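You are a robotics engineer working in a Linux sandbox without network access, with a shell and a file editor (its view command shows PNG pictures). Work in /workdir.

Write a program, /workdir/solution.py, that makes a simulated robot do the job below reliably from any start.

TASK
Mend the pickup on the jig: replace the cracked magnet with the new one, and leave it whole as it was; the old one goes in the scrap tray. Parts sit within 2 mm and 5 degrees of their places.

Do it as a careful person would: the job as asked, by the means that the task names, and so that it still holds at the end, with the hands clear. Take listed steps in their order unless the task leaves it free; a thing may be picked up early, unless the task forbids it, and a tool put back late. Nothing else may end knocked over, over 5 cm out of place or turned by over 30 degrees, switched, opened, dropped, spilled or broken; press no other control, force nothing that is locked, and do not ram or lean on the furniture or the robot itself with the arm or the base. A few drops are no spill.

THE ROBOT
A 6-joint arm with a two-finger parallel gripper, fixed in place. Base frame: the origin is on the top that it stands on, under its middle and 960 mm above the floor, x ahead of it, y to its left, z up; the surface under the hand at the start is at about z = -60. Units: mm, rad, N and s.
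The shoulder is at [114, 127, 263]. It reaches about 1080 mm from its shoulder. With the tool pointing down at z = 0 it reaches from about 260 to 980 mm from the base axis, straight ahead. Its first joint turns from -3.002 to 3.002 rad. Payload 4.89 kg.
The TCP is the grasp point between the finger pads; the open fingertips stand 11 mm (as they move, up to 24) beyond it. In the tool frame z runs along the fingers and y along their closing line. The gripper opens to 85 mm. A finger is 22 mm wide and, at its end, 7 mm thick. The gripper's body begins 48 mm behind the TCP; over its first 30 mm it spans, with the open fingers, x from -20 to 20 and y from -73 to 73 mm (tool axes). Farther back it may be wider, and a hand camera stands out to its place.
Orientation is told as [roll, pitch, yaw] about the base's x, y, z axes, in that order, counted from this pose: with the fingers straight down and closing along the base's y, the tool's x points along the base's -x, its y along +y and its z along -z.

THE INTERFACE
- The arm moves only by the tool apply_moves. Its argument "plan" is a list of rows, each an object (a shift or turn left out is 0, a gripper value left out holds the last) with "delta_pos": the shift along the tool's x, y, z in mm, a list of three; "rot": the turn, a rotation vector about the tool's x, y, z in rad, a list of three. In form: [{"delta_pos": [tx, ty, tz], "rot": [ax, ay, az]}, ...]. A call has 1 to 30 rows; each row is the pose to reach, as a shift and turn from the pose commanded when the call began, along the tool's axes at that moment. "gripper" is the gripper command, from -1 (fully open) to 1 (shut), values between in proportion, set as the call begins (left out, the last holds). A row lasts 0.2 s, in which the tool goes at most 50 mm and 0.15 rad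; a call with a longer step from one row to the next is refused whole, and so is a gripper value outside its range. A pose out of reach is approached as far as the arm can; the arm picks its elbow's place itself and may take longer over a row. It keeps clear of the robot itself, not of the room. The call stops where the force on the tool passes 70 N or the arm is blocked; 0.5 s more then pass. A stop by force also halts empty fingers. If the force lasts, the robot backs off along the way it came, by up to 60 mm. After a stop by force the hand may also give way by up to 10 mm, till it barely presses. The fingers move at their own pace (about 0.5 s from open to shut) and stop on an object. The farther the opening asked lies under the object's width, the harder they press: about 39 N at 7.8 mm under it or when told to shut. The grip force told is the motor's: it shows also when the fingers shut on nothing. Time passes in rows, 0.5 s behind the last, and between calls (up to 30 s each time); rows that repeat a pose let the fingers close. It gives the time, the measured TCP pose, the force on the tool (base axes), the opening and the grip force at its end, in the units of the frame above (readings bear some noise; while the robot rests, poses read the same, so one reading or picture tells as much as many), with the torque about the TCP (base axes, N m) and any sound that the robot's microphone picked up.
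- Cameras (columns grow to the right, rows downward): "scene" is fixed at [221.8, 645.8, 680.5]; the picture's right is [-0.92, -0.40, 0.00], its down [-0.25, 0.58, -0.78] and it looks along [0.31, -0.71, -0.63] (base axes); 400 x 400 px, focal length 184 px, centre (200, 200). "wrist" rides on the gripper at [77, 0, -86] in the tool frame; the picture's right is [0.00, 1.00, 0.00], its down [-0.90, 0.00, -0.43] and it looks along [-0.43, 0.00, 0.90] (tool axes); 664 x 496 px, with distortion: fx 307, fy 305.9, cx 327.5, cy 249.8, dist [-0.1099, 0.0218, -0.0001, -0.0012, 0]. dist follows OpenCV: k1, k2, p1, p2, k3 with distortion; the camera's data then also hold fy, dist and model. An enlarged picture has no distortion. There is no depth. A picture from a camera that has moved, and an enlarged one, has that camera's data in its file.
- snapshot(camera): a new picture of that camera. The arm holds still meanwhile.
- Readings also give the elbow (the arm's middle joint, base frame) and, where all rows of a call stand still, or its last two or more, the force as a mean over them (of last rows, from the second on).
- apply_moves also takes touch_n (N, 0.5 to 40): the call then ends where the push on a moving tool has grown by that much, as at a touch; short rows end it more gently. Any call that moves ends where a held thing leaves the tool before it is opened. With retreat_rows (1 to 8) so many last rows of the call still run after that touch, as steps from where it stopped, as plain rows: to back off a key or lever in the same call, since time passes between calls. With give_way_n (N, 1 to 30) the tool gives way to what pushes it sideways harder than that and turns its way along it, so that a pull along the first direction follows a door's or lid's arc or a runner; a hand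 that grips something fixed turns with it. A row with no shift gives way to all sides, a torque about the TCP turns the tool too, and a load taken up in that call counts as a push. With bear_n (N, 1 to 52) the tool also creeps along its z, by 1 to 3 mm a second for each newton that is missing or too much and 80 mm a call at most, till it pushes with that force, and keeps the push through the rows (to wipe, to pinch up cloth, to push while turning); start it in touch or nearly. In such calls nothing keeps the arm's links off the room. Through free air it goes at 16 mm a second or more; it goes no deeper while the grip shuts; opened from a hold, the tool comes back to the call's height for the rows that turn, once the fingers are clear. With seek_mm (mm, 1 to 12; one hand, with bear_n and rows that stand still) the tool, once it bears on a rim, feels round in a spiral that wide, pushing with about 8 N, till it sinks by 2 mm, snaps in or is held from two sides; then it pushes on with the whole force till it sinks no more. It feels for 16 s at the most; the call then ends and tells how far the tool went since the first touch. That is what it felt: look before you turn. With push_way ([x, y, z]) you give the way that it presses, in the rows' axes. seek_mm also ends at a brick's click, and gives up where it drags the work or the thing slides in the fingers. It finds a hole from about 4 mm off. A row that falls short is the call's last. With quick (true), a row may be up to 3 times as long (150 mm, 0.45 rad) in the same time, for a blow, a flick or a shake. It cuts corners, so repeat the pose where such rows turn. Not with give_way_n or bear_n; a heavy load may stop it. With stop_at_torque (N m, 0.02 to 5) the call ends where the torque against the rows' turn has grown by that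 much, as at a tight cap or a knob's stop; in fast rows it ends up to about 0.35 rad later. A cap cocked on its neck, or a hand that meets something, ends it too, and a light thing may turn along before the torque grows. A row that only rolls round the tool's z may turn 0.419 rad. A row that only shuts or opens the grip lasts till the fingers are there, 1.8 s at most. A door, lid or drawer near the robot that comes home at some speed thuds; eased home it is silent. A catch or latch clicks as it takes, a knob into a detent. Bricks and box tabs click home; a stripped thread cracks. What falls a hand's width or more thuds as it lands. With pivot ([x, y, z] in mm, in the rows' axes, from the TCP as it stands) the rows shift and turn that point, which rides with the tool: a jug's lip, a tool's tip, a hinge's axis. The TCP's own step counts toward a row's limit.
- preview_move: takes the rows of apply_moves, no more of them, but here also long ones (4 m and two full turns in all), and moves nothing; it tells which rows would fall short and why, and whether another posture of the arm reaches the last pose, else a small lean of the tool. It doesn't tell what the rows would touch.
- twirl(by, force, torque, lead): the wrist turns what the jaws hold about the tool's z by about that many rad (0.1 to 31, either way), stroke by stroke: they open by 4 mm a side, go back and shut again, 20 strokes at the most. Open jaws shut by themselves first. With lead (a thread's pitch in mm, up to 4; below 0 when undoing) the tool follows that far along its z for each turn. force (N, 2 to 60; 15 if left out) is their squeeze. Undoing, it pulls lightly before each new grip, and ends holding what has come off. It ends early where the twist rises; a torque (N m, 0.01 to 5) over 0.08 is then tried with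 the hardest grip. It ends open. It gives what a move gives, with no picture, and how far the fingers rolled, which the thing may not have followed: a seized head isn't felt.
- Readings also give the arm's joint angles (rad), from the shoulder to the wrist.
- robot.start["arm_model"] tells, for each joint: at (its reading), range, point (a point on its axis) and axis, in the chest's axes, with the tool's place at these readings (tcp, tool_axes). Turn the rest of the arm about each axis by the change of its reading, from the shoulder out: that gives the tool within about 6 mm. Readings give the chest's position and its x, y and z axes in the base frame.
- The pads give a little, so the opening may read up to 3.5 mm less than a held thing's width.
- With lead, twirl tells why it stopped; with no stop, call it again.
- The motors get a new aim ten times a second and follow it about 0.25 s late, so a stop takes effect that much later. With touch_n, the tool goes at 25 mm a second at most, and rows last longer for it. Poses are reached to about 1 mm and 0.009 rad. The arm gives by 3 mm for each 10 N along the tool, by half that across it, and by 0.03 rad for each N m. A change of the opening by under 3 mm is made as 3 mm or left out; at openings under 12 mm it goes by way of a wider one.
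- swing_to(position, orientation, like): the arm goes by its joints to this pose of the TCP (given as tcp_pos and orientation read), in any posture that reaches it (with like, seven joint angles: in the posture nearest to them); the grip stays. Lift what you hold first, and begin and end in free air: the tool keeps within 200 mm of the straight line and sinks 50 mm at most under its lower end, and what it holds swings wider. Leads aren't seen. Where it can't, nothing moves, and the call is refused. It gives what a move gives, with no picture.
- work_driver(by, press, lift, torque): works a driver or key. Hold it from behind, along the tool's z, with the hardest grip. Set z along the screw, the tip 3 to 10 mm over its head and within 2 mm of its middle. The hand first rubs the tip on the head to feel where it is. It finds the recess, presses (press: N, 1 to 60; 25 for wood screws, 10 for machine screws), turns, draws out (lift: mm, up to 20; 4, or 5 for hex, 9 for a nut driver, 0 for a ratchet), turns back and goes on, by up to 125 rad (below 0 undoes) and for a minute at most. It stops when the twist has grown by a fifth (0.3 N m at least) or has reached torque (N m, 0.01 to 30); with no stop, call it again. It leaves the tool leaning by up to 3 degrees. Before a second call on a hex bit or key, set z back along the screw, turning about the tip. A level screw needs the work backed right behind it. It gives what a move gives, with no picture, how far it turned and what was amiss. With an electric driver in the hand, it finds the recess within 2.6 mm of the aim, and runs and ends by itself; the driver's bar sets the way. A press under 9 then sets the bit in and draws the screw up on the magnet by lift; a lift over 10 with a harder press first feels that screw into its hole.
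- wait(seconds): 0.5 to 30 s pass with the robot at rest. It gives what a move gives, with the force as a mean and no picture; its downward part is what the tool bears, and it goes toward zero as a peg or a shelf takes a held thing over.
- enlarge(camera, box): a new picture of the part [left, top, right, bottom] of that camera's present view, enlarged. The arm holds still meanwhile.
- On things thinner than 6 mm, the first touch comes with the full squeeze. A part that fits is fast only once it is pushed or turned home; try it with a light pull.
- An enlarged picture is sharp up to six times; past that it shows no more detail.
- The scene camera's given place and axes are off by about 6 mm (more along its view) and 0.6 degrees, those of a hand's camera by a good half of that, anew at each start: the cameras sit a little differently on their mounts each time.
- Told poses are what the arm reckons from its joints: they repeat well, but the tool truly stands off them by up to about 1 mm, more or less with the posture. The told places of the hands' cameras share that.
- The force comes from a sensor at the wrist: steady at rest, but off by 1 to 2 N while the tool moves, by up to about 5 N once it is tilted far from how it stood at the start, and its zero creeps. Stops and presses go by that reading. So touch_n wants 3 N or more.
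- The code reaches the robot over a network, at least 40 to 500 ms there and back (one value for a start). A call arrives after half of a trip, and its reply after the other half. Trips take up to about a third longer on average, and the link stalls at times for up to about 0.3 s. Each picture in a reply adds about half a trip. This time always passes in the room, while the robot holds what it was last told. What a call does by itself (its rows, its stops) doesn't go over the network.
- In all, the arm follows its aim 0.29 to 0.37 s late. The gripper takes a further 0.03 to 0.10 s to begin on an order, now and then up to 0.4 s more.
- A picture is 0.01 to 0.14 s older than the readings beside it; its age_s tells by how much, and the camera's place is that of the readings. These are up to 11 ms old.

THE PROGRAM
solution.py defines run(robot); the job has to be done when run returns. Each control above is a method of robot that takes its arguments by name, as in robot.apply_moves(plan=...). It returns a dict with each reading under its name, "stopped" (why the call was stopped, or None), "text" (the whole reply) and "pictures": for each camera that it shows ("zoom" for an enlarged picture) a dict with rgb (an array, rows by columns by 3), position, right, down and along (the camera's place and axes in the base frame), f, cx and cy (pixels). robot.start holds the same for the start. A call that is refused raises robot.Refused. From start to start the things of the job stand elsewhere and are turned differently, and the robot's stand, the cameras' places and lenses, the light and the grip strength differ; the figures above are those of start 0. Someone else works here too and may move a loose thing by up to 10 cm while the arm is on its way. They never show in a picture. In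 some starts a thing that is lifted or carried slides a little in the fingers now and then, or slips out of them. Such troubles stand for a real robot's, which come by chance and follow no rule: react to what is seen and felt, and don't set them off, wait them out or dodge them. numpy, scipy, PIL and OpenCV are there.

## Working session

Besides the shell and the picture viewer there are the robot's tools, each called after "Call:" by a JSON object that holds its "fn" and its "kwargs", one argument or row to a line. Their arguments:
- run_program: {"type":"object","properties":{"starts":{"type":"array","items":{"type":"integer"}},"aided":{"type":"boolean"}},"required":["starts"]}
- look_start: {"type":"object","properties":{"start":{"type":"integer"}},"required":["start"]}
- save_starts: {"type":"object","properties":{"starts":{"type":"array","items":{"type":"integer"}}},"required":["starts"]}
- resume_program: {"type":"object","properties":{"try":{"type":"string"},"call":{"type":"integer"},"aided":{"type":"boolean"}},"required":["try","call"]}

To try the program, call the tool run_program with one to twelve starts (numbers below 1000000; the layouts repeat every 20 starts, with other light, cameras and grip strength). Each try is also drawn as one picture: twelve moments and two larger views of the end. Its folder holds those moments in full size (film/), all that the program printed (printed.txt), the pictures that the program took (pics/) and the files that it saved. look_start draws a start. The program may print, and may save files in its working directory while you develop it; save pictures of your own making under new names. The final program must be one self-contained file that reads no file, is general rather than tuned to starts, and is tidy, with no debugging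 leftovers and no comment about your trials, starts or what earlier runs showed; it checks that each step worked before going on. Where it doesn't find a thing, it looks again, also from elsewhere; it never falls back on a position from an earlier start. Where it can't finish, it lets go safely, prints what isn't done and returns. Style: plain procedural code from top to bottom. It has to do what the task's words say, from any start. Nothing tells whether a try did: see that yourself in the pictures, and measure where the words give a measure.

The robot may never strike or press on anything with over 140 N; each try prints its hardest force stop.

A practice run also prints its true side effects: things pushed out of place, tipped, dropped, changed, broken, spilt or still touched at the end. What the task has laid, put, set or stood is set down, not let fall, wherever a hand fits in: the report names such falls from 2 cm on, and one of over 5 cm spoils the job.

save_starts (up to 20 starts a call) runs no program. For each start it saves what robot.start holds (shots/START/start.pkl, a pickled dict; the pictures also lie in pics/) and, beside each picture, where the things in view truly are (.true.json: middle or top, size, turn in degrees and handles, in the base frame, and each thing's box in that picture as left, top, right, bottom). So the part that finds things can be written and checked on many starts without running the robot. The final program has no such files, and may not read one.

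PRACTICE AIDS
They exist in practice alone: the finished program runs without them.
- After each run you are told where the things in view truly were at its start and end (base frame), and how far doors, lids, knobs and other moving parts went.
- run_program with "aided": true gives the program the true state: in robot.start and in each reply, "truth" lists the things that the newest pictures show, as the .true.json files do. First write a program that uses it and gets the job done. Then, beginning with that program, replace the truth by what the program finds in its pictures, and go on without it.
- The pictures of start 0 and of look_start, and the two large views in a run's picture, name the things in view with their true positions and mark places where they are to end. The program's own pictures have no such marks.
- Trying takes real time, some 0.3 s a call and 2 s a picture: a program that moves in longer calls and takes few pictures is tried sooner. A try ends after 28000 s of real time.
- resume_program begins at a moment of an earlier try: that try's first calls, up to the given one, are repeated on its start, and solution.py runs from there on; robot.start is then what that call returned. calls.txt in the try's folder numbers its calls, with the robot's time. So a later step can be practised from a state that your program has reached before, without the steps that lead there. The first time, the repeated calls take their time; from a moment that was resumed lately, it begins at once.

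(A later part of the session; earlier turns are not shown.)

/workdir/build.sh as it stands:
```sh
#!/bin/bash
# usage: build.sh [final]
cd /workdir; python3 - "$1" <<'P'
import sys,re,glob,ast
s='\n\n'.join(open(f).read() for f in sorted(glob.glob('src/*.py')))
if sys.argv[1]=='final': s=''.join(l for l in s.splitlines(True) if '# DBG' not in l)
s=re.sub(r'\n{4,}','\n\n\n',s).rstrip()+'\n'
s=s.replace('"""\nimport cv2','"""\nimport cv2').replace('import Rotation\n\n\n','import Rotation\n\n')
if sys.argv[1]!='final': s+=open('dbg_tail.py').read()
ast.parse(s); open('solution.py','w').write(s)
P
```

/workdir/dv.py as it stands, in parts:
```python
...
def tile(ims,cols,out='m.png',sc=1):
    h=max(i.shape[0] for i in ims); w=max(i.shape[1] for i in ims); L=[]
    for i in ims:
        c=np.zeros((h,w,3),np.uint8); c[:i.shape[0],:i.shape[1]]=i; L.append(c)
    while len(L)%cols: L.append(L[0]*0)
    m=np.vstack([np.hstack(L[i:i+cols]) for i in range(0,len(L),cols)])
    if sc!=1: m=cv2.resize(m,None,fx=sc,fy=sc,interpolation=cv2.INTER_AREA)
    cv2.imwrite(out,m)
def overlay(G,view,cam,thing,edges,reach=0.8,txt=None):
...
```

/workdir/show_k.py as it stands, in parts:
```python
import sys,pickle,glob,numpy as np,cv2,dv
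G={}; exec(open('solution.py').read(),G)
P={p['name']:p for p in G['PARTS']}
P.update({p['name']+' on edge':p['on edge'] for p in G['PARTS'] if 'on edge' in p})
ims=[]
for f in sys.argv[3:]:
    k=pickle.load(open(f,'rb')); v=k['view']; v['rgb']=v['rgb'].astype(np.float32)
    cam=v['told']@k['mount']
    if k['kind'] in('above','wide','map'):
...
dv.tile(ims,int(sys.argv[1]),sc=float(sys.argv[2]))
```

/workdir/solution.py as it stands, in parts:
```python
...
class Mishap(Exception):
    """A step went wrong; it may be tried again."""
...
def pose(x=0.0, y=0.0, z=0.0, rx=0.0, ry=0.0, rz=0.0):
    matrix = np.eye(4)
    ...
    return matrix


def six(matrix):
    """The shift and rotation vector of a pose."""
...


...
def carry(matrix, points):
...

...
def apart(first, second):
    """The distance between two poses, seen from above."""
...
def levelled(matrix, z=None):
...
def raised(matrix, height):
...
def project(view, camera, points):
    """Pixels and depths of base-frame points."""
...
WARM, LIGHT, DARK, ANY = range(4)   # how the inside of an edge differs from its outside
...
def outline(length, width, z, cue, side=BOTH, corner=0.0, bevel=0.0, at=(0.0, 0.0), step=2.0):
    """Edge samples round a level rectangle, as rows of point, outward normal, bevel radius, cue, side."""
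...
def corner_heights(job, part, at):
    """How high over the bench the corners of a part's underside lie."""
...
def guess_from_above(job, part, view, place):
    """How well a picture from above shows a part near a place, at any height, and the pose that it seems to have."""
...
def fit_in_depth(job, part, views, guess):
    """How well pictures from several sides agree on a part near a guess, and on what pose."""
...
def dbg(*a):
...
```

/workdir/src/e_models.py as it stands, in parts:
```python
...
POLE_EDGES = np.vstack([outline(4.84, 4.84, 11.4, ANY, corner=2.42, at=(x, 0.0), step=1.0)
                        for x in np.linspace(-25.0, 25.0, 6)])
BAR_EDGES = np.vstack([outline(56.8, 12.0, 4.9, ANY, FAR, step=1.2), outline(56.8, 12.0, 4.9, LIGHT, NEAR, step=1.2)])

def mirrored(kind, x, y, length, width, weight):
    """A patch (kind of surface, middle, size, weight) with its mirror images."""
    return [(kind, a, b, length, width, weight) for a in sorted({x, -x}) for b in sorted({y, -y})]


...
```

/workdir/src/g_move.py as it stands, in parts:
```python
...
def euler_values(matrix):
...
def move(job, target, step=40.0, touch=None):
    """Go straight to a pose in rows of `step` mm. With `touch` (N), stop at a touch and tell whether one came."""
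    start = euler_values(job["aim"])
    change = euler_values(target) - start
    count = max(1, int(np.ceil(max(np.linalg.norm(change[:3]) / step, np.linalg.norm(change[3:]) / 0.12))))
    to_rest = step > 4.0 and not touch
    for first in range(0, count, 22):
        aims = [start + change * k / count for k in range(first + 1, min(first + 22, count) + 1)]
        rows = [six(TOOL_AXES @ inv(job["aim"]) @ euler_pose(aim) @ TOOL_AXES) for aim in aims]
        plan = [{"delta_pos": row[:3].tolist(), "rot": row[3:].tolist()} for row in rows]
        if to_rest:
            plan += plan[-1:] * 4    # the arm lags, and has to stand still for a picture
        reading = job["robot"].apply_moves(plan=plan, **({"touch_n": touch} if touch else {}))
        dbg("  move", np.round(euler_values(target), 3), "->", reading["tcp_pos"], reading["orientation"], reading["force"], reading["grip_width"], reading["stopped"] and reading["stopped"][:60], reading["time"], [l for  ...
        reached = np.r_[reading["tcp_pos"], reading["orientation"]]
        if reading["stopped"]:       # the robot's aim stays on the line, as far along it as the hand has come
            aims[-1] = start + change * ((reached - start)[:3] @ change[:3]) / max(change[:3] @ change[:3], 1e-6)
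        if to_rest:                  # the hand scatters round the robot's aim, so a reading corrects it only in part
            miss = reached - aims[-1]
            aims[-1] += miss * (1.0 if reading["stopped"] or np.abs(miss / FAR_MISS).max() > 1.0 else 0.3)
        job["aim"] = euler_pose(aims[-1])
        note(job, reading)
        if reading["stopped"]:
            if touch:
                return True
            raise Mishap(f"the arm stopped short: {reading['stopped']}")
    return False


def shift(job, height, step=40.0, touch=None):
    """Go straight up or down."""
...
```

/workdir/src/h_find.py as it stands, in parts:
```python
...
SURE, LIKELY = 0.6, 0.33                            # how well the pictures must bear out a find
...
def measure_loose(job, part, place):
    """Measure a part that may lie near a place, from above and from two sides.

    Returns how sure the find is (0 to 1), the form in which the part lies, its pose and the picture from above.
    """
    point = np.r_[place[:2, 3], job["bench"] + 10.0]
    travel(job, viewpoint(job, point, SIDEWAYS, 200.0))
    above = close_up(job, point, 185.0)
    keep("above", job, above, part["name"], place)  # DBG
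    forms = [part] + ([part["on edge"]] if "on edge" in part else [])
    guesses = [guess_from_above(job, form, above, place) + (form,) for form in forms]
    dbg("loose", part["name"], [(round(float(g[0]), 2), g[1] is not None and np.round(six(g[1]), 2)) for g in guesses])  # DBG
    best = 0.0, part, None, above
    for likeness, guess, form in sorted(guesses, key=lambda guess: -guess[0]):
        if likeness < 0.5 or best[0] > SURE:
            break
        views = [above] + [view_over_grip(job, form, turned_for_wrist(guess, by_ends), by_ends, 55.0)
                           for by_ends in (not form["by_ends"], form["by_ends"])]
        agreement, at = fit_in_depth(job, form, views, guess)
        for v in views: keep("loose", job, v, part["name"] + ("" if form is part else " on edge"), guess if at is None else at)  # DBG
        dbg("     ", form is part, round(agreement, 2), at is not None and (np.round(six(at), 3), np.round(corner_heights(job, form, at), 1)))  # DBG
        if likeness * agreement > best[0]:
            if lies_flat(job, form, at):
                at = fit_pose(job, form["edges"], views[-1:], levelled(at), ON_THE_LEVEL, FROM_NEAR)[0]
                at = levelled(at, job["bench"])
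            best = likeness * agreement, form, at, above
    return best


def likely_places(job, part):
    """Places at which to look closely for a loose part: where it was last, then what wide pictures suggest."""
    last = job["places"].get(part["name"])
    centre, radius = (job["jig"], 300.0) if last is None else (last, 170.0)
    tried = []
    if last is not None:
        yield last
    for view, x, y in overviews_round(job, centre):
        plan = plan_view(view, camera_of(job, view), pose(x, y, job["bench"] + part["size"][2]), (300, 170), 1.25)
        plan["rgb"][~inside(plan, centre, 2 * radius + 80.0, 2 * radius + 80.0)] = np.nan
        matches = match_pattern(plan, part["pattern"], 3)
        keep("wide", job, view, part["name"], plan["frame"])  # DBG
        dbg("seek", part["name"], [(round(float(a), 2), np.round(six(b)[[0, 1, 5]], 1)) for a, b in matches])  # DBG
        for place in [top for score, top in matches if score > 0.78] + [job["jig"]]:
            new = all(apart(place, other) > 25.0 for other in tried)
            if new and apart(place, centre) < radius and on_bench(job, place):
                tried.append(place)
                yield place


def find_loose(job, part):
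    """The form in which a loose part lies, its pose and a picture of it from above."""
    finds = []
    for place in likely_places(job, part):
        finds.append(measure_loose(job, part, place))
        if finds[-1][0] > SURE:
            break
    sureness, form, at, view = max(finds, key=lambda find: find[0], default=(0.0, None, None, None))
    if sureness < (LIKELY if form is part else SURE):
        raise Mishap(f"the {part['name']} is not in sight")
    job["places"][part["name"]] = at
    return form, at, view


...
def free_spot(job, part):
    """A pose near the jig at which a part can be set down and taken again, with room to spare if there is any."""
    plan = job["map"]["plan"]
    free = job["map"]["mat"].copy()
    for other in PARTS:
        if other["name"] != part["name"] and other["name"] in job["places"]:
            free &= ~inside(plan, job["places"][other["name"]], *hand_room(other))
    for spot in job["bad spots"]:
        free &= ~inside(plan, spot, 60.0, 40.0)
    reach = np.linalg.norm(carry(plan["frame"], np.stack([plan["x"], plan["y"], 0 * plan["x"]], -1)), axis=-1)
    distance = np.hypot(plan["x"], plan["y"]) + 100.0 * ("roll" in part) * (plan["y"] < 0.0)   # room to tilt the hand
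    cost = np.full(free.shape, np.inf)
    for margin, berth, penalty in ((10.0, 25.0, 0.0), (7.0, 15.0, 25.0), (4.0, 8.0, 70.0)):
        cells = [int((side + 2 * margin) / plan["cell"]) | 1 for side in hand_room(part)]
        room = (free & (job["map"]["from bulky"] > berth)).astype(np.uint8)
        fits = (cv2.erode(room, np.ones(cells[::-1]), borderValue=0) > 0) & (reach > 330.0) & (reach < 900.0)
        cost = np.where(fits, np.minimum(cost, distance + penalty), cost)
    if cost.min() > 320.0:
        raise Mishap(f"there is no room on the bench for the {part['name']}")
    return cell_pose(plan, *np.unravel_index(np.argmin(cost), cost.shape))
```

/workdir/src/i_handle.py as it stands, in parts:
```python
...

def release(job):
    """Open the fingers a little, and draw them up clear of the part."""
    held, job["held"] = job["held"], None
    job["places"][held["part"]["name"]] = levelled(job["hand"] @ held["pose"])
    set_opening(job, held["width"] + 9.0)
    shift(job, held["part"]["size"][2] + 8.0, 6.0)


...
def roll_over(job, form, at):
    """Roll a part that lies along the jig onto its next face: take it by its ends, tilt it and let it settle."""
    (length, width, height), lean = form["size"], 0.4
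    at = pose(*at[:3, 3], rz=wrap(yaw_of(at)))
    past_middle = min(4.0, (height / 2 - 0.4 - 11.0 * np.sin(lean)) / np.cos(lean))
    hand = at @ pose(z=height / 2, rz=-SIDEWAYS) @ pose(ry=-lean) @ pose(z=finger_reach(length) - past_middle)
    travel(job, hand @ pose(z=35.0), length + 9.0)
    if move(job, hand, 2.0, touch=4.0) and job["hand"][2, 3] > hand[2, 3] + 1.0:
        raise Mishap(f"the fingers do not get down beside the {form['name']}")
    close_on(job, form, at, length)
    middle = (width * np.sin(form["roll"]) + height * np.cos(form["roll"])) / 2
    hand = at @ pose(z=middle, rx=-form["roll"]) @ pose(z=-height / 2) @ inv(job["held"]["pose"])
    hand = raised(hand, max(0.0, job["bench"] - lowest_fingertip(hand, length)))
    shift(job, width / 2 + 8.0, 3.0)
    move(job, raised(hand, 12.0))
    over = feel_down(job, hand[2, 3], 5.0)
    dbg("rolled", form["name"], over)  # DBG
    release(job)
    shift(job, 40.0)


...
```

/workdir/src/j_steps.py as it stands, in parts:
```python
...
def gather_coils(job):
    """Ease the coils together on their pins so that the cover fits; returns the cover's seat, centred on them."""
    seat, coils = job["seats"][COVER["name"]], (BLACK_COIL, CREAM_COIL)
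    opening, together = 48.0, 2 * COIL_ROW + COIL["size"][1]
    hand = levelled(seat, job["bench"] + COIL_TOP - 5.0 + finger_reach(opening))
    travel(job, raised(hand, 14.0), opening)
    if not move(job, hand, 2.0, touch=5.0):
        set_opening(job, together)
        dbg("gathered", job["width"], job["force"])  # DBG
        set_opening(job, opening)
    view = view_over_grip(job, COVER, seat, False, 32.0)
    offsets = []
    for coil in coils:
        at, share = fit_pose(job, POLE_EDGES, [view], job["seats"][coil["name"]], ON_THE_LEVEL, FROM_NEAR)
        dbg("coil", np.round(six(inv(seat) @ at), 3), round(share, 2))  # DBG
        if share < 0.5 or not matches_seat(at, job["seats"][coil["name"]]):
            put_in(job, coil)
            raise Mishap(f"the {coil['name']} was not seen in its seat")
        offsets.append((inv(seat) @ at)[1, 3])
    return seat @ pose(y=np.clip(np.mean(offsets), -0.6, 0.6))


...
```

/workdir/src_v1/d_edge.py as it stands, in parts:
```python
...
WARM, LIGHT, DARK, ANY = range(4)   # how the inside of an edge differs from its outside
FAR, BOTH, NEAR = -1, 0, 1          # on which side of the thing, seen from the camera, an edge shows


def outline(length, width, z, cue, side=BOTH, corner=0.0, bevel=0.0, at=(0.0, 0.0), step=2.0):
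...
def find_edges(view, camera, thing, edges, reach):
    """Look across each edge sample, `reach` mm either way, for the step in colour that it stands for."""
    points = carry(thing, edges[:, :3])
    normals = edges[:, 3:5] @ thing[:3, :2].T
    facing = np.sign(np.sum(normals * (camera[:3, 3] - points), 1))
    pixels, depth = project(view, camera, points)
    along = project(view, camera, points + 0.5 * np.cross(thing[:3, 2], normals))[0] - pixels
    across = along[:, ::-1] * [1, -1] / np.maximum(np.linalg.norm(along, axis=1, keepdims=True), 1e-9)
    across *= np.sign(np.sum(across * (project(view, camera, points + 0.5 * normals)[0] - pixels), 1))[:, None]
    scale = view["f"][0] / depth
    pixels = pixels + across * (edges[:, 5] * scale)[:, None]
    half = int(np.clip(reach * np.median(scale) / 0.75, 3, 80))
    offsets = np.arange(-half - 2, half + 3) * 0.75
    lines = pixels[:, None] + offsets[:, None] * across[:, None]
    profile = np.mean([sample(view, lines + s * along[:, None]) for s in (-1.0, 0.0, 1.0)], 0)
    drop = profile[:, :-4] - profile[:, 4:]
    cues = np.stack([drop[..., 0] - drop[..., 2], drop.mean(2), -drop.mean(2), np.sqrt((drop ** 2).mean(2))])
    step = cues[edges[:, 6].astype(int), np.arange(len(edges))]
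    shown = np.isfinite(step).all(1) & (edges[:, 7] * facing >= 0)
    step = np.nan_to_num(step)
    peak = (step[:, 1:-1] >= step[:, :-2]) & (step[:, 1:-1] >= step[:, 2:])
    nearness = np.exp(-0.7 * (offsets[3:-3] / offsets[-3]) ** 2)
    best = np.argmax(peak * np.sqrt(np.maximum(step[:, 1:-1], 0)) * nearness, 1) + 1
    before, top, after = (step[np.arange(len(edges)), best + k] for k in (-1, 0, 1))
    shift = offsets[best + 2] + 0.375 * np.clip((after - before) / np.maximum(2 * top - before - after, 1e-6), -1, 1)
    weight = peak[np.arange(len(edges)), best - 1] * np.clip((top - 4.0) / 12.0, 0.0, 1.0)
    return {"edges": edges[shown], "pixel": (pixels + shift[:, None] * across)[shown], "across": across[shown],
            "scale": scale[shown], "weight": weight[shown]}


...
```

View /workdir/m.png

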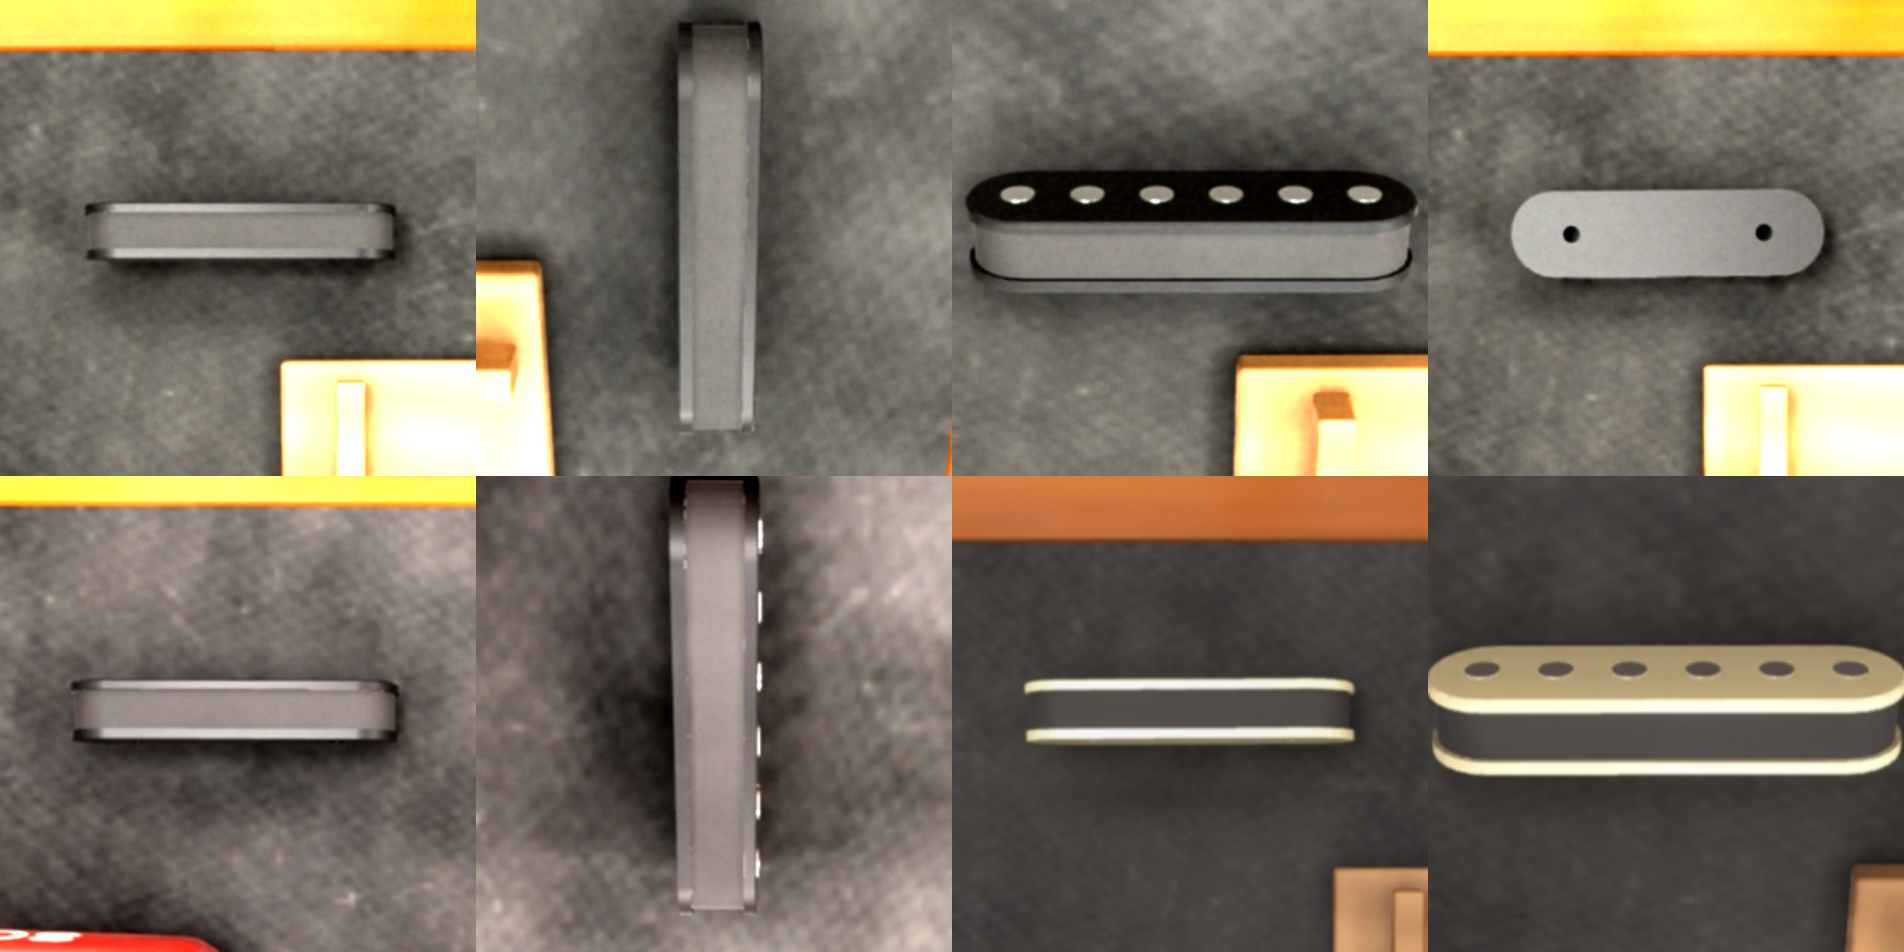

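```bash
cd /workdir && cp -r src src_v2 && python3 - <<'P'
import re
def sub(f,a,b):
    s=open(f).read(); assert s.count(a)==1,(f,a,s.count(a)); open(f,'w').write(s.replace(a,b))
f='src/e_models.py'
s=open(f).read()
s=s[:s.index('def mirrored')].rstrip()+'''
HOLE_EDGES = np.vstack([outline(3.3, 3.3, 11.0, DARK, corner=1.65, at=(x, 0.0), step=0.5) for x in (-21.4, 21.4)])
FLANGE_EDGES = outline(50.0, 11.0, 17.7, ANY)
WINDING_EDGES = outline(63.4, 7.0, 17.0, ANY, bevel=8.15, step=0.6)
COIL_SIDE_EDGES = np.vstack([FLANGE_EDGES[FLANGE_EDGES[:, 3] == 0], WINDING_EDGES[WINDING_EDGES[:, 4] == 0]])


def mirrored(kind, x, y, length, width, weight):
    """A patch (kind of surface, middle, size, weight) with its mirror images."""
    return [(kind, a, b, length, width, weight) for a in sorted({x, -x}) for b in sorted({y, -y})]


def face(kind, length, width):
    """The patches of a rectangle's face and edges."""
    patches = mirrored("end edge", length / 2, 0, 1, width / 2, 1.2)
    for x in (0, length / 3 - 2):
        patches += mirrored(kind, x, 0, length / 4, max(width - 4, 1), 2)
        patches += mirrored("side edge", x, width / 2, length / 4, 1, 0.7)
    return patches


def slab(kind, length, width):
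    """The patches of a rectangle that stands out from its surroundings."""
    return (face(kind, length, width) + mirrored("not " + kind, 0, width / 2 + 4, length, 3, 0.3)
            + mirrored("not " + kind, length / 2 + 4, 0, 3, width, 0.3))


JIG_PATTERN = (mirrored("steel", 0, 0, 56, 26, 3) + mirrored("not mat", 46, 18, 12, 12, 1)
               + mirrored("steel", 65, 0, 14, 14, 1.5) + mirrored("mat", 0, 38, 100, 10, 1.5)
               + mirrored("mat", 68, 22, 14, 12, 0.7) + mirrored("mat", 86, 0, 10, 20, 0.7))
BLACK_PATTERN = ([patch for x in (5, 15, 25) for patch in mirrored("steel", x, 0, 2, 2, 1)]
                 + [patch for x in (0, 10, 20) for patch in mirrored("not steel", x, 0, 2, 2, 0.7)]
                 + mirrored("mat", 0, 6, 50, 3, 2))
HOLE_PATTERN = mirrored("end edge", 21.4, 0, 2, 1, 1) + mirrored("side edge", 21.4, 0, 1, 2, 1)


# A part has a size, a pattern that finds it and edges that measure it. It is held by its ends or by its sides,
# with the fingertips `tips` over its underside. On the way into its seat it meets a rim; `catches` tells, from
# which height on, in what way to feel for the way on. Seated, it may stand `proud` at the places `probes`.
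# After a fall it may lie in one of its `toppled` forms, from which it has to be rolled upright.

def toppled(name, size, pattern, edges):
    return {"name": name, "size": size, "by_ends": True, "tips": 0.3 * size[2], "pattern": pattern, "edges": edges}


def magnet(name, kind, edges):
    on_edge = toppled(name, (57.0, 5.0, 12.0), slab(kind, 57, 5), outline(56.8, 5.0, 11.9, ANY, step=1.2))
    return {"name": name, "size": (57.0, 12.0, 5.0), "by_ends": False, "tips": 0.8, "toppled": (on_edge,),
            "rim": 4.8, "catches": ((3.4, "across"), (0.7, "along")), "proud": 1.0, "probes": (-15.0, 15.0),
            "pattern": slab(kind, 57, 12), "edges": edges}


def coil(name, kind, cue, pattern, edges):
    flanges = [patch for x in (0, 18) for patch in mirrored(kind, x, 4.6, 14, 1, 0.7)]
    on_side = toppled(name, (64.8, 11.0, 17.7), face("mat", 63, 9) + flanges, COIL_SIDE_EDGES)
    upside_down = toppled(name, (64.8, 17.7, 11.0), face(kind, 64, 18) + HOLE_PATTERN,
                          np.vstack([HOLE_EDGES, outline(64.6, 17.7, 10.9, cue, corner=8.85)]))
    return {"name": name, "size": (64.8, 17.7, 11.0), "by_ends": True, "tips": 2.0, "toppled": (upside_down, on_side),
            "rim": 4.7, "catches": ((3.0, "round"),), "proud": 1.8, "probes": (0.0,), "pattern": pattern, "edges": edges}


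COVER = {"name": "cover", "size": (70.0, 40.0, 18.0), "by_ends": False, "tips": 4.0, "toppled": (),
         "rim": 15.8, "catches": ((12.0, "round"),), "proud": 3.0, "probes": (0.0,),
         "pattern": slab("steel", 70, 40), "edges": outline(69.2, 39.2, 18.3, LIGHT, corner=4.5, step=1.5)}
CREAM_COIL = coil("cream coil", "cream", LIGHT, slab("cream", 64, 18),
                  np.vstack([POLE_EDGES, outline(64.6, 17.7, 10.9, LIGHT, corner=8.85)]))
BLACK_COIL = coil("black coil", "mat", ANY, BLACK_PATTERN, POLE_EDGES)
OLD_MAGNET = magnet("cracked magnet", "rust", outline(56.8, 12.0, 4.9, ANY, step=1.2))
NEW_MAGNET = magnet("new magnet", "steel", BAR_EDGES)
PARTS = (COVER, CREAM_COIL, BLACK_COIL, OLD_MAGNET, NEW_MAGNET)
'''
open(f,'w').write(s)
P
./build.sh; cat > t4.py <<'P'
import sys,glob,pickle,time,numpy as np,multiprocessing as mp,cv2
cv2.setNumThreads(1)
import solution as S
S.on_bench=lambda job,at:True
P={p['name']:p for p in S.PARTS}
def load(f):
    k=pickle.load(open(f,'rb')); k['view']['rgb']=k['view']['rgb'].astype(np.float32); return k
def one(fs):
    ks=[load(f) for f in fs]; k=ks[0]; job={'mount':k['mount'],'bench':k['bench']}
    part=P[k['name'].split('|')[0]]; t=time.time()
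    if ONLY and ONLY not in k['name']: return
    out=f"{fs[0][5:-9]} {k['name']:18s}"
    for form in (part,)+part['toppled']:
        l,g=S.guess_from_above(job,form,k['view'],k['guess'])
        out+=f" | {l:.2f}"
        if l>0.3:
            a,at=S.fit_in_depth(job,form,[q['view'] for q in ks],g)
            out+=f" ag {a:.2f} "+('' if at is None else f"d={S.apart(at,k['guess']):.1f} h={np.round(S.corner_heights(job,form,at)).astype(int)}")
    return out+f" {time.time()-t:.0f}s"
ONLY=sys.argv[1]
if __name__=='__main__':
    T=[]
    for d in sys.argv[2:]:
        fs=sorted(glob.glob(d+'/k*_form.pkl')); T+=[fs[i:i+3] for i in range(0,len(fs)-2,4)]
    with mp.Pool() as p:
        for o in p.imap(one,T):
            if o: print(o)
P
OMP_NUM_THREADS=1 python3 t4.py '' runs/021_start3 runs/021_start14
```

```text
021_start3/k018 black coil|1|side  | 0.00 | 0.19 | 0.84 ag 0.88 d=0.7 h=[ 0  0  0 -1] 5s
021_start3/k022 black coil|2|flat  | 0.00 | 0.77 ag 0.69 d=0.9 h=[0 1 0 1] | 0.44 ag 0.45 d=2.4 h=[3 3 3 3] 6s
021_start3/k026 black coil|3|side  | 0.00 | 0.23 | 0.78 ag 0.82 d=1.8 h=[0 1 0 1] 6s
021_start3/k030 black coil|4|flat  | 0.98 ag 1.00 d=1.1 h=[0 0 0 0] | 0.61 ag 0.48 d=1.0 h=[ 0  0 -1  0] | 0.26 5s
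021_start3/k039 cream coil|1|side  | 0.00 | 0.00 | 0.85 ag 0.87 d=5.1 h=[1 3 1 3] 6s
021_start3/k043 cream coil|2|flat  | 0.44 ag 0.44 d=0.5 h=[0 0 0 0] | 0.71 ag 0.70 d=0.5 h=[0 0 0 0] | 0.00 7s
021_start3/k047 cream coil|3|side  | 0.00 | 0.00 | 0.80 ag 0.83 d=1.1 h=[0 0 0 0] 7s
021_start3/k051 cream coil|4|flat  | 1.00 ag 0.99 d=1.0 h=[0 0 0 0] | 0.45 ag 0.66 d=0.9 h=[0 0 0 0] | 0.00 6s
021_start14/k018 black coil|1|side  | 0.00 | 0.25 | 0.86 ag 0.88 d=0.4 h=[-1 -1  0  0] 6s
021_start14/k022 black coil|2|flat  | 0.00 | 0.72 ag 0.70 d=0.9 h=[0 0 0 0] | 0.26 5s
021_start14/k026 black coil|3|side  | 0.00 | 0.24 | 0.85 ag 0.78 d=1.3 h=[0 0 0 1] 6s
021_start14/k030 black coil|4|flat  | 0.86 ag 1.00 d=0.7 h=[0 0 0 0] | 0.53 ag 0.55 d=0.5 h=[-1 -1 -1  0] | 0.28 6s
021_start14/k039 cream coil|1|side  | 0.00 | 0.00 | 0.74 ag 0.68 d=4.6 h=[0 3 0 3] 4s
021_start14/k043 cream coil|2|flat  | 0.44 ag 0.44 d=0.9 h=[0 0 0 1] | 0.67 ag 0.70 d=0.9 h=[0 0 0 1] | 0.00 7s
021_start14/k047 cream coil|3|side  | 0.16 | 0.00 | 0.87 ag 0.86 d=0.7 h=[-1 -1 -1 -1] 4s
021_start14/k051 cream coil|4|flat  | 0.55 ag 0.69 d=0.5 h=[0 0 0 0] | 0.00 | 0.00 6s
021_start14/k060 cover|1|flat       | 0.80 ag 0.71 d=0.8 h=[0 1 1 2] 2s
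021_start14/k064 cover|2|side       | 0.52 ag 0.40 d=2.5 h=[24  7 23  6] 2s
021_start14/k068 cover|3|flat       | 1.00 ag 1.00 d=0.2 h=[-1 -1  0 -1] 1s
021_start14/k072 cover|4|flat       | 0.00 1s
021_start14/k081 new magnet|1|side  | 0.67 ag 0.64 d=50.7 h=[21 16 21 16] | 1.00 ag 0.68 d=4.4 h=[ 1 -1  1  0] 5s
021_start14/k085 new magnet|2|flat  | 1.00 ag 0.71 d=0.2 h=[0 0 0 0] | 0.65 ag 0.25 d=44.6 h=[29 26 29 26] 6s
```

```bash
cd /workdir && cat > show_fit.py <<'P'
import sys,pickle,re,numpy as np,cv2,dv
import solution as S
S.on_bench=lambda job,at:True
P={p['name']:p for p in S.PARTS}
def load(f):
    k=pickle.load(open(f,'rb')); k['view']['rgb']=k['view']['rgb'].astype(np.float32); return k
ims=[]
for a in sys.argv[1:]:
    d,n,i=a.split(':'); import glob
    ks=[load(glob.glob(f'runs/{d}/k{int(n)+j:03d}_*.pkl')[0]) for j in range(3)]; k=ks[0]; job={'mount':k['mount'],'bench':k['bench']}
    part=P[k['name'].split('|')[0].replace(' toppled','')]; form=((part,)+part['toppled'])[int(i)]
    l,g=S.guess_from_above(job,form,k['view'],k['guess'])
    ag,at=S.fit_in_depth(job,form,[q['view'] for q in ks],g)
    for q in ks:
        v=q['view']; cam=v['told']@k['mount']
        im=dv.overlay(vars(S),v,cam,at,form['edges'])
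        p=S.project(v,cam,S.carry(at,[0,0,10.]))[0]
        im=cv2.getRectSubPix(im,(420,420),(float(p[0]),float(p[1]))); cv2.putText(im,f'{a} {l:.2f} {ag:.2f}',(3,18),0,0.6,(0,255,255),2); ims.append(im)
dv.tile(ims,6,sc=0.78)
P
python3 show_fit.py 021_start3:22:1 021_start3:43:1 021_start3:39:2 021_start14:51:0 021_start14:81:1 021_start14:85:0
```

```text
(no output)
```

View /workdir/m.png

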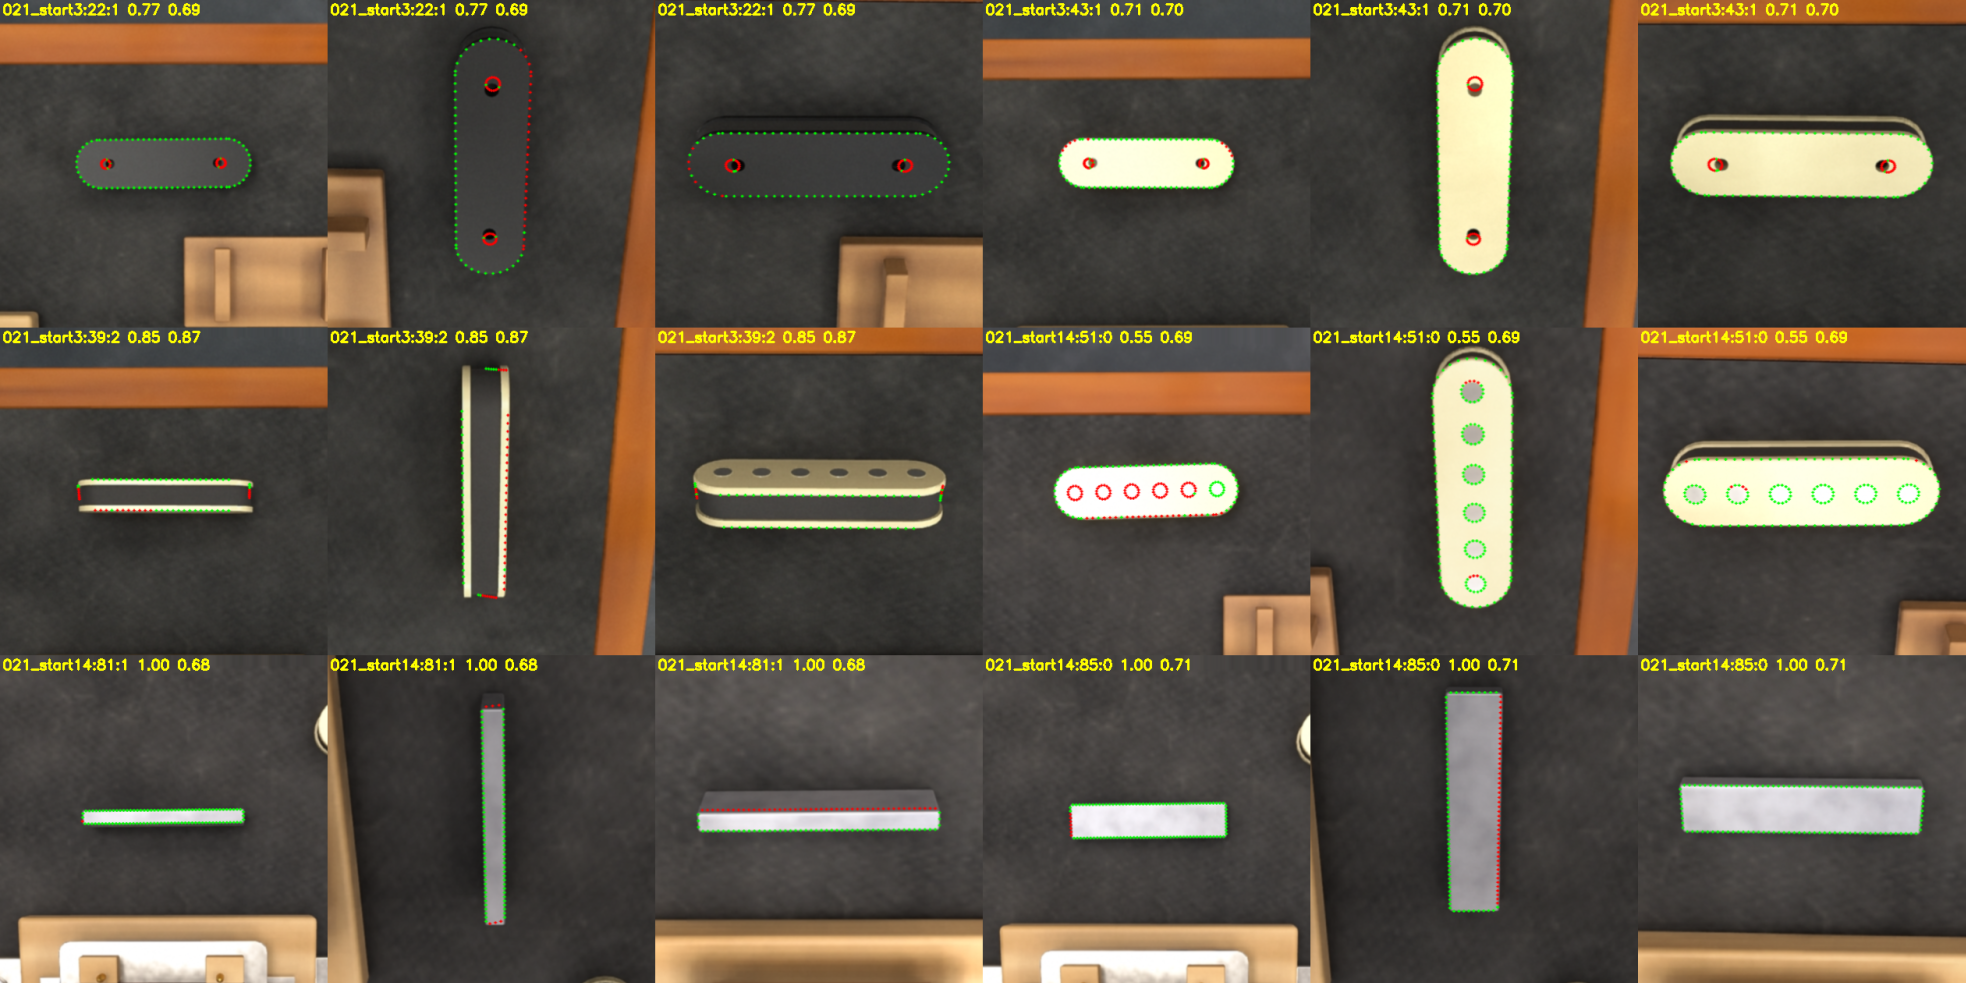

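```bash
cd /workdir && python3 - <<'P'
import pickle,glob,numpy as np
k=pickle.load(open(glob.glob('runs/021_start14/k051*')[0],'rb')); r=k['view']['rgb']
m=r.min(2); print(np.percentile(m[m>200],[5,25,50,75,95]), r.max())
def sub(f,a,b):
    s=open(f).read(); assert s.count(a)==1,(f,a,s.count(a)); open(f,'w').write(s.replace(a,b))
f='src/e_models.py'
sub(f,'''for x in (-21.4, 21.4)])
FLANGE_EDGES = outline(50.0, 11.0, 17.7, ANY)
WINDING_EDGES = outline(63.4, 7.0, 17.0, ANY, bevel=8.15, step=0.6)
COIL_SIDE_EDGES = np.vstack([FLANGE_EDGES[FLANGE_EDGES[:, 3] == 0], WINDING_EDGES[WINDING_EDGES[:, 4] == 0]])
''','''for x in (-20.0, 20.0)])
''')
sub(f,'''mirrored("end edge", 21.4, 0, 2, 1, 1) + mirrored("side edge", 21.4, 0, 1, 2, 1)''','''mirrored("end edge", 20, 0, 2, 1, 1) + mirrored("side edge", 20, 0, 1, 2, 1)''')
sub(f,'''    on_side = toppled(name, (64.8, 11.0, 17.7), face("mat", 63, 9) + flanges, COIL_SIDE_EDGES)
''','''    sides, ends = outline(50.0, 11.0, 17.7, cue), outline(63.4, 7.0, 17.0, ANY, bevel=8.15, step=0.6)
    on_side = toppled(name, (64.8, 11.0, 17.7), face("mat", 63, 9) + flanges,
                      np.vstack([sides[sides[:, 3] == 0], ends[ends[:, 4] == 0]]))
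''')
sub('src/d_edge.py','''    shown = np.isfinite(step).all(1) & (edges[:, 7] * facing >= 0)
''','''    shown = np.isfinite(step).all(1) & (edges[:, 7] * facing >= 0) & (profile.min((1, 2)) < GLARE)
''')
sub('src/d_edge.py','''an edge shows
''','''an edge shows
GLARE = 246.0                       # where all is brighter than this, nothing can be seen
''')
P
./build.sh; OMP_NUM_THREADS=1 python3 t4.py 'coil' runs/021_start3 runs/021_start14
```

```text
[221.  238.  250.5 254.  255. ] 255
021_start3/k018 black coil|1|side  | 0.00 | 0.24 | 0.84 ag 0.88 d=0.7 h=[ 0  0  0 -1] 5s
021_start3/k022 black coil|2|flat  | 0.00 | 1.00 ag 0.98 d=0.9 h=[0 1 0 0] | 0.44 ag 0.45 d=2.4 h=[3 3 3 3] 5s
021_start3/k026 black coil|3|side  | 0.00 | 0.23 | 0.78 ag 0.82 d=1.8 h=[0 1 0 1] 5s
021_start3/k030 black coil|4|flat  | 0.98 ag 1.00 d=1.1 h=[0 0 0 0] | 0.55 ag 0.42 d=1.0 h=[ 0  0 -1  0] | 0.26 5s
021_start3/k039 cream coil|1|side  | 0.00 | 0.00 | 0.85 ag 0.89 d=0.4 h=[ 0 -1  0  0] 6s
021_start3/k043 cream coil|2|flat  | 0.44 ag 0.44 d=0.5 h=[0 0 0 0] | 1.00 ag 1.00 d=0.5 h=[0 0 0 0] | 0.00 7s
021_start3/k047 cream coil|3|side  | 0.00 | 0.00 | 0.82 ag 0.83 d=1.1 h=[0 0 0 0] 6s
021_start3/k051 cream coil|4|flat  | 1.00 ag 0.99 d=1.0 h=[0 0 0 0] | 0.44 ag 0.66 d=0.9 h=[0 0 0 0] | 0.00 7s
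021_start14/k018 black coil|1|side  | 0.00 | 0.25 | 0.86 ag 0.88 d=0.4 h=[-1 -1  0  0] 6s
021_start14/k022 black coil|2|flat  | 0.00 | 0.98 ag 0.99 d=0.9 h=[0 0 0 0] | 0.26 5s
021_start14/k026 black coil|3|side  | 0.00 | 0.27 | 0.85 ag 0.78 d=1.3 h=[0 0 0 1] 6s
021_start14/k030 black coil|4|flat  | 0.86 ag 1.00 d=0.7 h=[0 0 0 0] | 0.53 ag 0.50 d=0.7 h=[-1 -1 -1 -1] | 0.28 6s
021_start14/k039 cream coil|1|side  | 0.00 | 0.00 | 0.74 ag 0.89 d=0.4 h=[ 0 -1  0 -1] 4s
021_start14/k043 cream coil|2|flat  | 0.76 ag 0.49 d=0.9 h=[0 0 0 1] | 0.99 ag 1.00 d=0.9 h=[0 0 0 0] | 0.00 4s
021_start14/k047 cream coil|3|side  | 0.16 | 0.00 | 0.87 ag 0.86 d=0.7 h=[-1 -1 -1 -1] 5s
021_start14/k051 cream coil|4|flat  | 0.87 ag 0.90 d=0.5 h=[0 0 0 0] | 0.00 | 0.00 3s
```

```bash
cd /workdir && python3 - <<'P'
def sub(f,a,b):
    s=open(f).read(); assert s.count(a)==1,(f,a,s.count(a)); open(f,'w').write(s.replace(a,b))
f='src/h_find.py'
s=open(f).read()
a=s.index('    forms = [part] + ([part["on edge"]]'); b=s.index('        views = [above] + [view_over_grip')
s=s[:a]+'''    best = 0.0, part, None, above
    for form in (part, *part["toppled"]):
        likeness, guess = guess_from_above(job, form, above, place)
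        dbg("loose", part["name"], form["size"], round(float(likeness), 2), guess is not None and np.round(six(guess), 2))  # DBG
        if likeness < max(0.5, best[0]):
            continue
'''+s[b:]
open(f,'w').write(s)
sub(f,'''            best = likeness * agreement, form, at, above
    return best''','''            best = likeness * agreement, form, at, above
        if best[0] > SURE:
            break
    return best''')
sub(f,'''part["name"] + ("" if form is part else " on edge")''','''part["name"] + "|" + str(([part] + list(part["toppled"])).index(form) if form is part else 1 + [t["size"] for t in part["toppled"]].index(form["size"]))''')
sub(f,'''    """Places at which to look closely for a loose part: where it was last, then what wide pictures suggest."""
''','''    """Places at which to look closely for a loose part: where it was last, what wide pictures suggest, all round."""
''')
sub(f,'''    tried = []
    if last is not None:
''','''    grid = [pose(x, y) @ centre for y in (0, 55, -55, 110, -110) for x in (0, 80, -80) if x or y]
    tried = []
    if last is not None:
''')
sub(f,'''        for place in [top for score, top in matches if score > 0.78] + [job["jig"]]:
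''','''        for place in [top for score, top in matches if score > 0.78] + [job["jig"]] + grid:
''')
sub(f,'''100.0 * ("roll" in part) * (plan["y"] < 0.0)   # room to tilt the hand
''','''0
''')
sub(f,'''    distance = np.hypot(plan["x"], plan["y"]) + 0
''','''    distance = np.hypot(plan["x"], plan["y"])
    if "toppled" not in part:    # it is going to be rolled, which takes room for the tilted hand
        distance += 100.0 * ((plan["y"] < 0.0) | (np.abs(plan["x"]) > 190.0))
''')
f='src/i_handle.py'
sub(f,'''    (length, width, height), lean = form["size"], 0.4
''','''    (length, width, height), lean, roll = form["size"], 0.4, 1.25
''')
sub(f,'''    middle = (width * np.sin(form["roll"]) + height * np.cos(form["roll"])) / 2
    hand = at @ pose(z=middle, rx=-form["roll"]) @''','''    middle = (width * np.sin(roll) + height * np.cos(roll)) / 2
    hand = at @ pose(z=middle, rx=-roll) @''')
sub(f,'''    release(job)
    shift(job, 40.0)
''','''    release(job)
    move(job, raised(levelled(job["aim"]), 50.0))
''')
f='src/g_move.py'
sub(f,'''    start = euler_values(job["aim"])
    change = euler_values(target) - start
    count = max(1, int(np.ceil(max(np.linalg.norm(change[:3]) / step, np.linalg.norm(change[3:]) / 0.12))))
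    to_rest = step > 4.0 and not touch
    for first in range(0, count, 22):
        aims = [start + change * k / count for k in range(first + 1, min(first + 22, count) + 1)]
''','''    to_rest = step > 4.0 and not touch
    for _ in range(8):
        start = euler_values(job["aim"])
        change = euler_values(target) - start
        count = max(1, int(np.ceil(max(np.linalg.norm(change[:3]) / step, np.linalg.norm(change[3:]) / 0.12))))
        aims = [start + change * k / count for k in range(1, min(count, 22) + 1)]
''')
sub(f,'''            raise Mishap(f"the arm stopped short: {reading['stopped']}")
    return False
''','''            raise Mishap(f"the arm stopped short: {reading['stopped']}")
        if count == len(aims):
            return False
    raise Mishap("the arm does not get where it should")
''')
P
./build.sh; cat > t3.py <<'P'
import sys,glob,pickle,re,numpy as np,multiprocessing as mp,cv2
cv2.setNumThreads(1)
import solution as S
S.on_bench=lambda job,at:True
P={p['name']:p for p in S.PARTS}
def load(f):
    k=pickle.load(open(f,'rb')); k['view']['rgb']=k['view']['rgb'].astype(np.float32); return k
def one(f):
    k=load(f); job={'mount':k['mount'],'bench':k['bench']}
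    if NAME and NAME not in k['name']: return None
    part=P[AS or k['name']]
    out=f"{f[5:-10]} {k['name']} at={np.round(k['guess'][:2,3])}"; top=0
    for form in (part,)+part['toppled']:
        l,g=S.guess_from_above(job,form,k['view'],k['guess'])
        out+=f" | {l:.2f} {'' if l<0.5 else np.round(S.six(g)[[0,1,2,5]],1)}"; top=max(top,l)
    return out if top>0.5 else None
NAME,_,AS=sys.argv[1].partition('>')
if __name__=='__main__':
    T=[]
    for d in sys.argv[3:]:
        T+=sorted(glob.glob(d+'/k*_above.pkl'),key=lambda f:int(re.search(r'/k(\d+)',f)[1]))[:int(sys.argv[2])]
    print(len(T))
    with mp.Pool() as p:
        for o in p.imap(one,T):
            if o: print(o)
P
OMP_NUM_THREADS=1 python3 t3.py coil 6 runs/020_start3 runs/020_start13 runs/020_start14 runs/020_start18; echo; OMP_NUM_THREADS=1 python3 t3.py '>black coil' 4 runs/018_start* runs/019_start* runs/020_start0 runs/020_start2
```

```text
24
020_start3/k015 black coil at=[575. 133.] | 0.00  | 1.00 [576.  156.7 -59.3   0.2] | 0.37 
020_start3/k017 black coil at=[555. 111.] | 0.00  | 0.84 [576.  156.6 -59.5   0.2] | 0.36 
020_start3/k024 black coil at=[575. 133.] | 0.00  | 1.00 [575.9 156.5 -59.4   0.2] | 0.37 
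020_start3/k026 black coil at=[555. 111.] | 0.00  | 0.86 [575.8 156.4 -59.5   0.2] | 0.36 
020_start3/k033 black coil at=[575. 133.] | 0.00  | 1.00 [575.9 156.7 -59.6   0.2] | 0.37 
020_start13/k015 cream coil at=[656. 126.] | 0.32  | 0.42  | 0.55 [656.1 123.6 -22.8   0. ]
020_start13/k017 cream coil at=[662. 212.] | 0.44  | 0.95 [662.7 212.4 -57.9  -0.3] | 0.00 
020_start14/k015 cream coil at=[655.  51.] | 0.41  | 0.89 [660.4  11.9 -58.8  -0.3] | 0.41 
020_start14/k017 cream coil at=[660.  13.] | 0.43  | 1.00 [660.4  11.7 -59.   -0.3] | 0.63 [655.   61.  -26.4   0. ]
020_start14/k018 cream coil at=[700.  58.] | 0.53 [662.1  47.1 -26.4   0. ] | 0.48  | 0.50 [660.5  70.7 -29.2   0. ]
020_start14/k019 cream coil at=[696.  -9.] | 0.43  | 0.99 [660.7  11.4 -59.2  -0.3] | 0.39 

40
018_start16/k28 cracked magnet at=[526.  40.] | 0.79 [566.9 109.1 -60.5   0. ] | 0.13  | 0.42 
019_start16/k027 black coil at=[568. 110.] | 0.98 [568.  109.9 -60.9   0. ] | 0.55 [568.  112.3 -62.3   0. ] | 0.18 
019_start17/k019 new magnet at=[685. 124.] | 1.00 [664.8 181.4 -60.8   0. ] | 0.55 [664.8 180.3 -61.9   0. ] | 0.31 
020_start2/k015 black coil at=[718. 184.] | 0.94 [699.6 227.1 -60.9   0.8] | 0.52 [701.1 225.8 -62.1   0.8] | 0.22 
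```

```bash
cd /workdir && python3 - <<'P'
def sub(f,a,b):
    s=open(f).read(); assert s.count(a)==1,(f,a,s.count(a)); open(f,'w').write(s.replace(a,b))
f='src/h_find.py'
sub(f,'''    sureness, form, at, view = max(finds, key=lambda find: find[0], default=(0.0, None, None, None))
    if sureness < (LIKELY if form is part else SURE):
        raise Mishap(f"the {part['name']} is not in sight")
''','''    finds = [find for find in finds if find[0] > LIKELY + 0.12 * (find[1] is not part)]
    if not finds:
        raise Mishap(f"the {part['name']} is not in sight")
    _, form, at, view = max(finds, key=lambda find: find[0])
''')
P
sed -i 's/COIL\["size"\]\[1\]/BLACK_COIL["size"][1]/' src/j_steps.py; grep -n 'COIL\[' src/j_steps.py; ./build.sh; OMP_NUM_THREADS=1 python3 t3.py coil 14 runs/020_start18; python3 show_k.py 2 1 runs/020_start18/k034_above.pkl runs/020_start14/k017_above.pkl 2>&1 | tail -3
```

```text
41:        job["rows"] = {BLACK_COIL["name"]: rows[np.argmin(light)], CREAM_COIL["name"]: rows[np.argmax(light)]}
87:    opening, together = 48.0, 2 * COIL_ROW + BLACK_COIL["size"][1]
14
020_start18/k034 cream coil at=[640. 210.] | 0.29  | 0.28  | 0.90 [639.6 207.5 -32.4  -0.1]
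020_start18/k036 cream coil at=[658. 194.] | 0.27  | 0.28  | 0.91 [640.7 200.9 -23.6  -0.1]
020_start18/k044 cream coil at=[633. 195.] | 0.29  | 0.33  | 0.93 [639.3 204.3 -31.6  -0.1]
020_start18/k047 cream coil at=[640. 210.] | 0.26  | 0.30  | 0.88 [639.2 207.1 -33.   -0.1]
020_start18/k049 cream coil at=[658. 194.] | 0.34  | 0.23  | 0.96 [639.1 204.  -30.9  -0.1]
```

```bash
cd /workdir && python3 - <<'P'
s=open('show_k.py').read()
s=s.replace("P.update({p['name']+' on edge':p['on edge'] for p in G['PARTS'] if 'on edge' in p})","P.update({p['name']+'|'+str(i):f for p in G['PARTS'] for i,f in enumerate((p,)+p['toppled'])})")
open('show_k.py','w').write(s)
s=open('src/h_find.py').read()
a=s.index('part["name"] + "|" + str('); b=s.index(', guess if at is None else at)')
s=s[:a]+'part["name"] + "|" + str([t is form for t in (part, *part["toppled"])].index(True))'+s[b:]
open('src/h_find.py','w').write(s)
P
./build.sh; python3 -m pyflakes solution.py 2>&1 | head
```

```text
python3.13: No module named pyflakes
```

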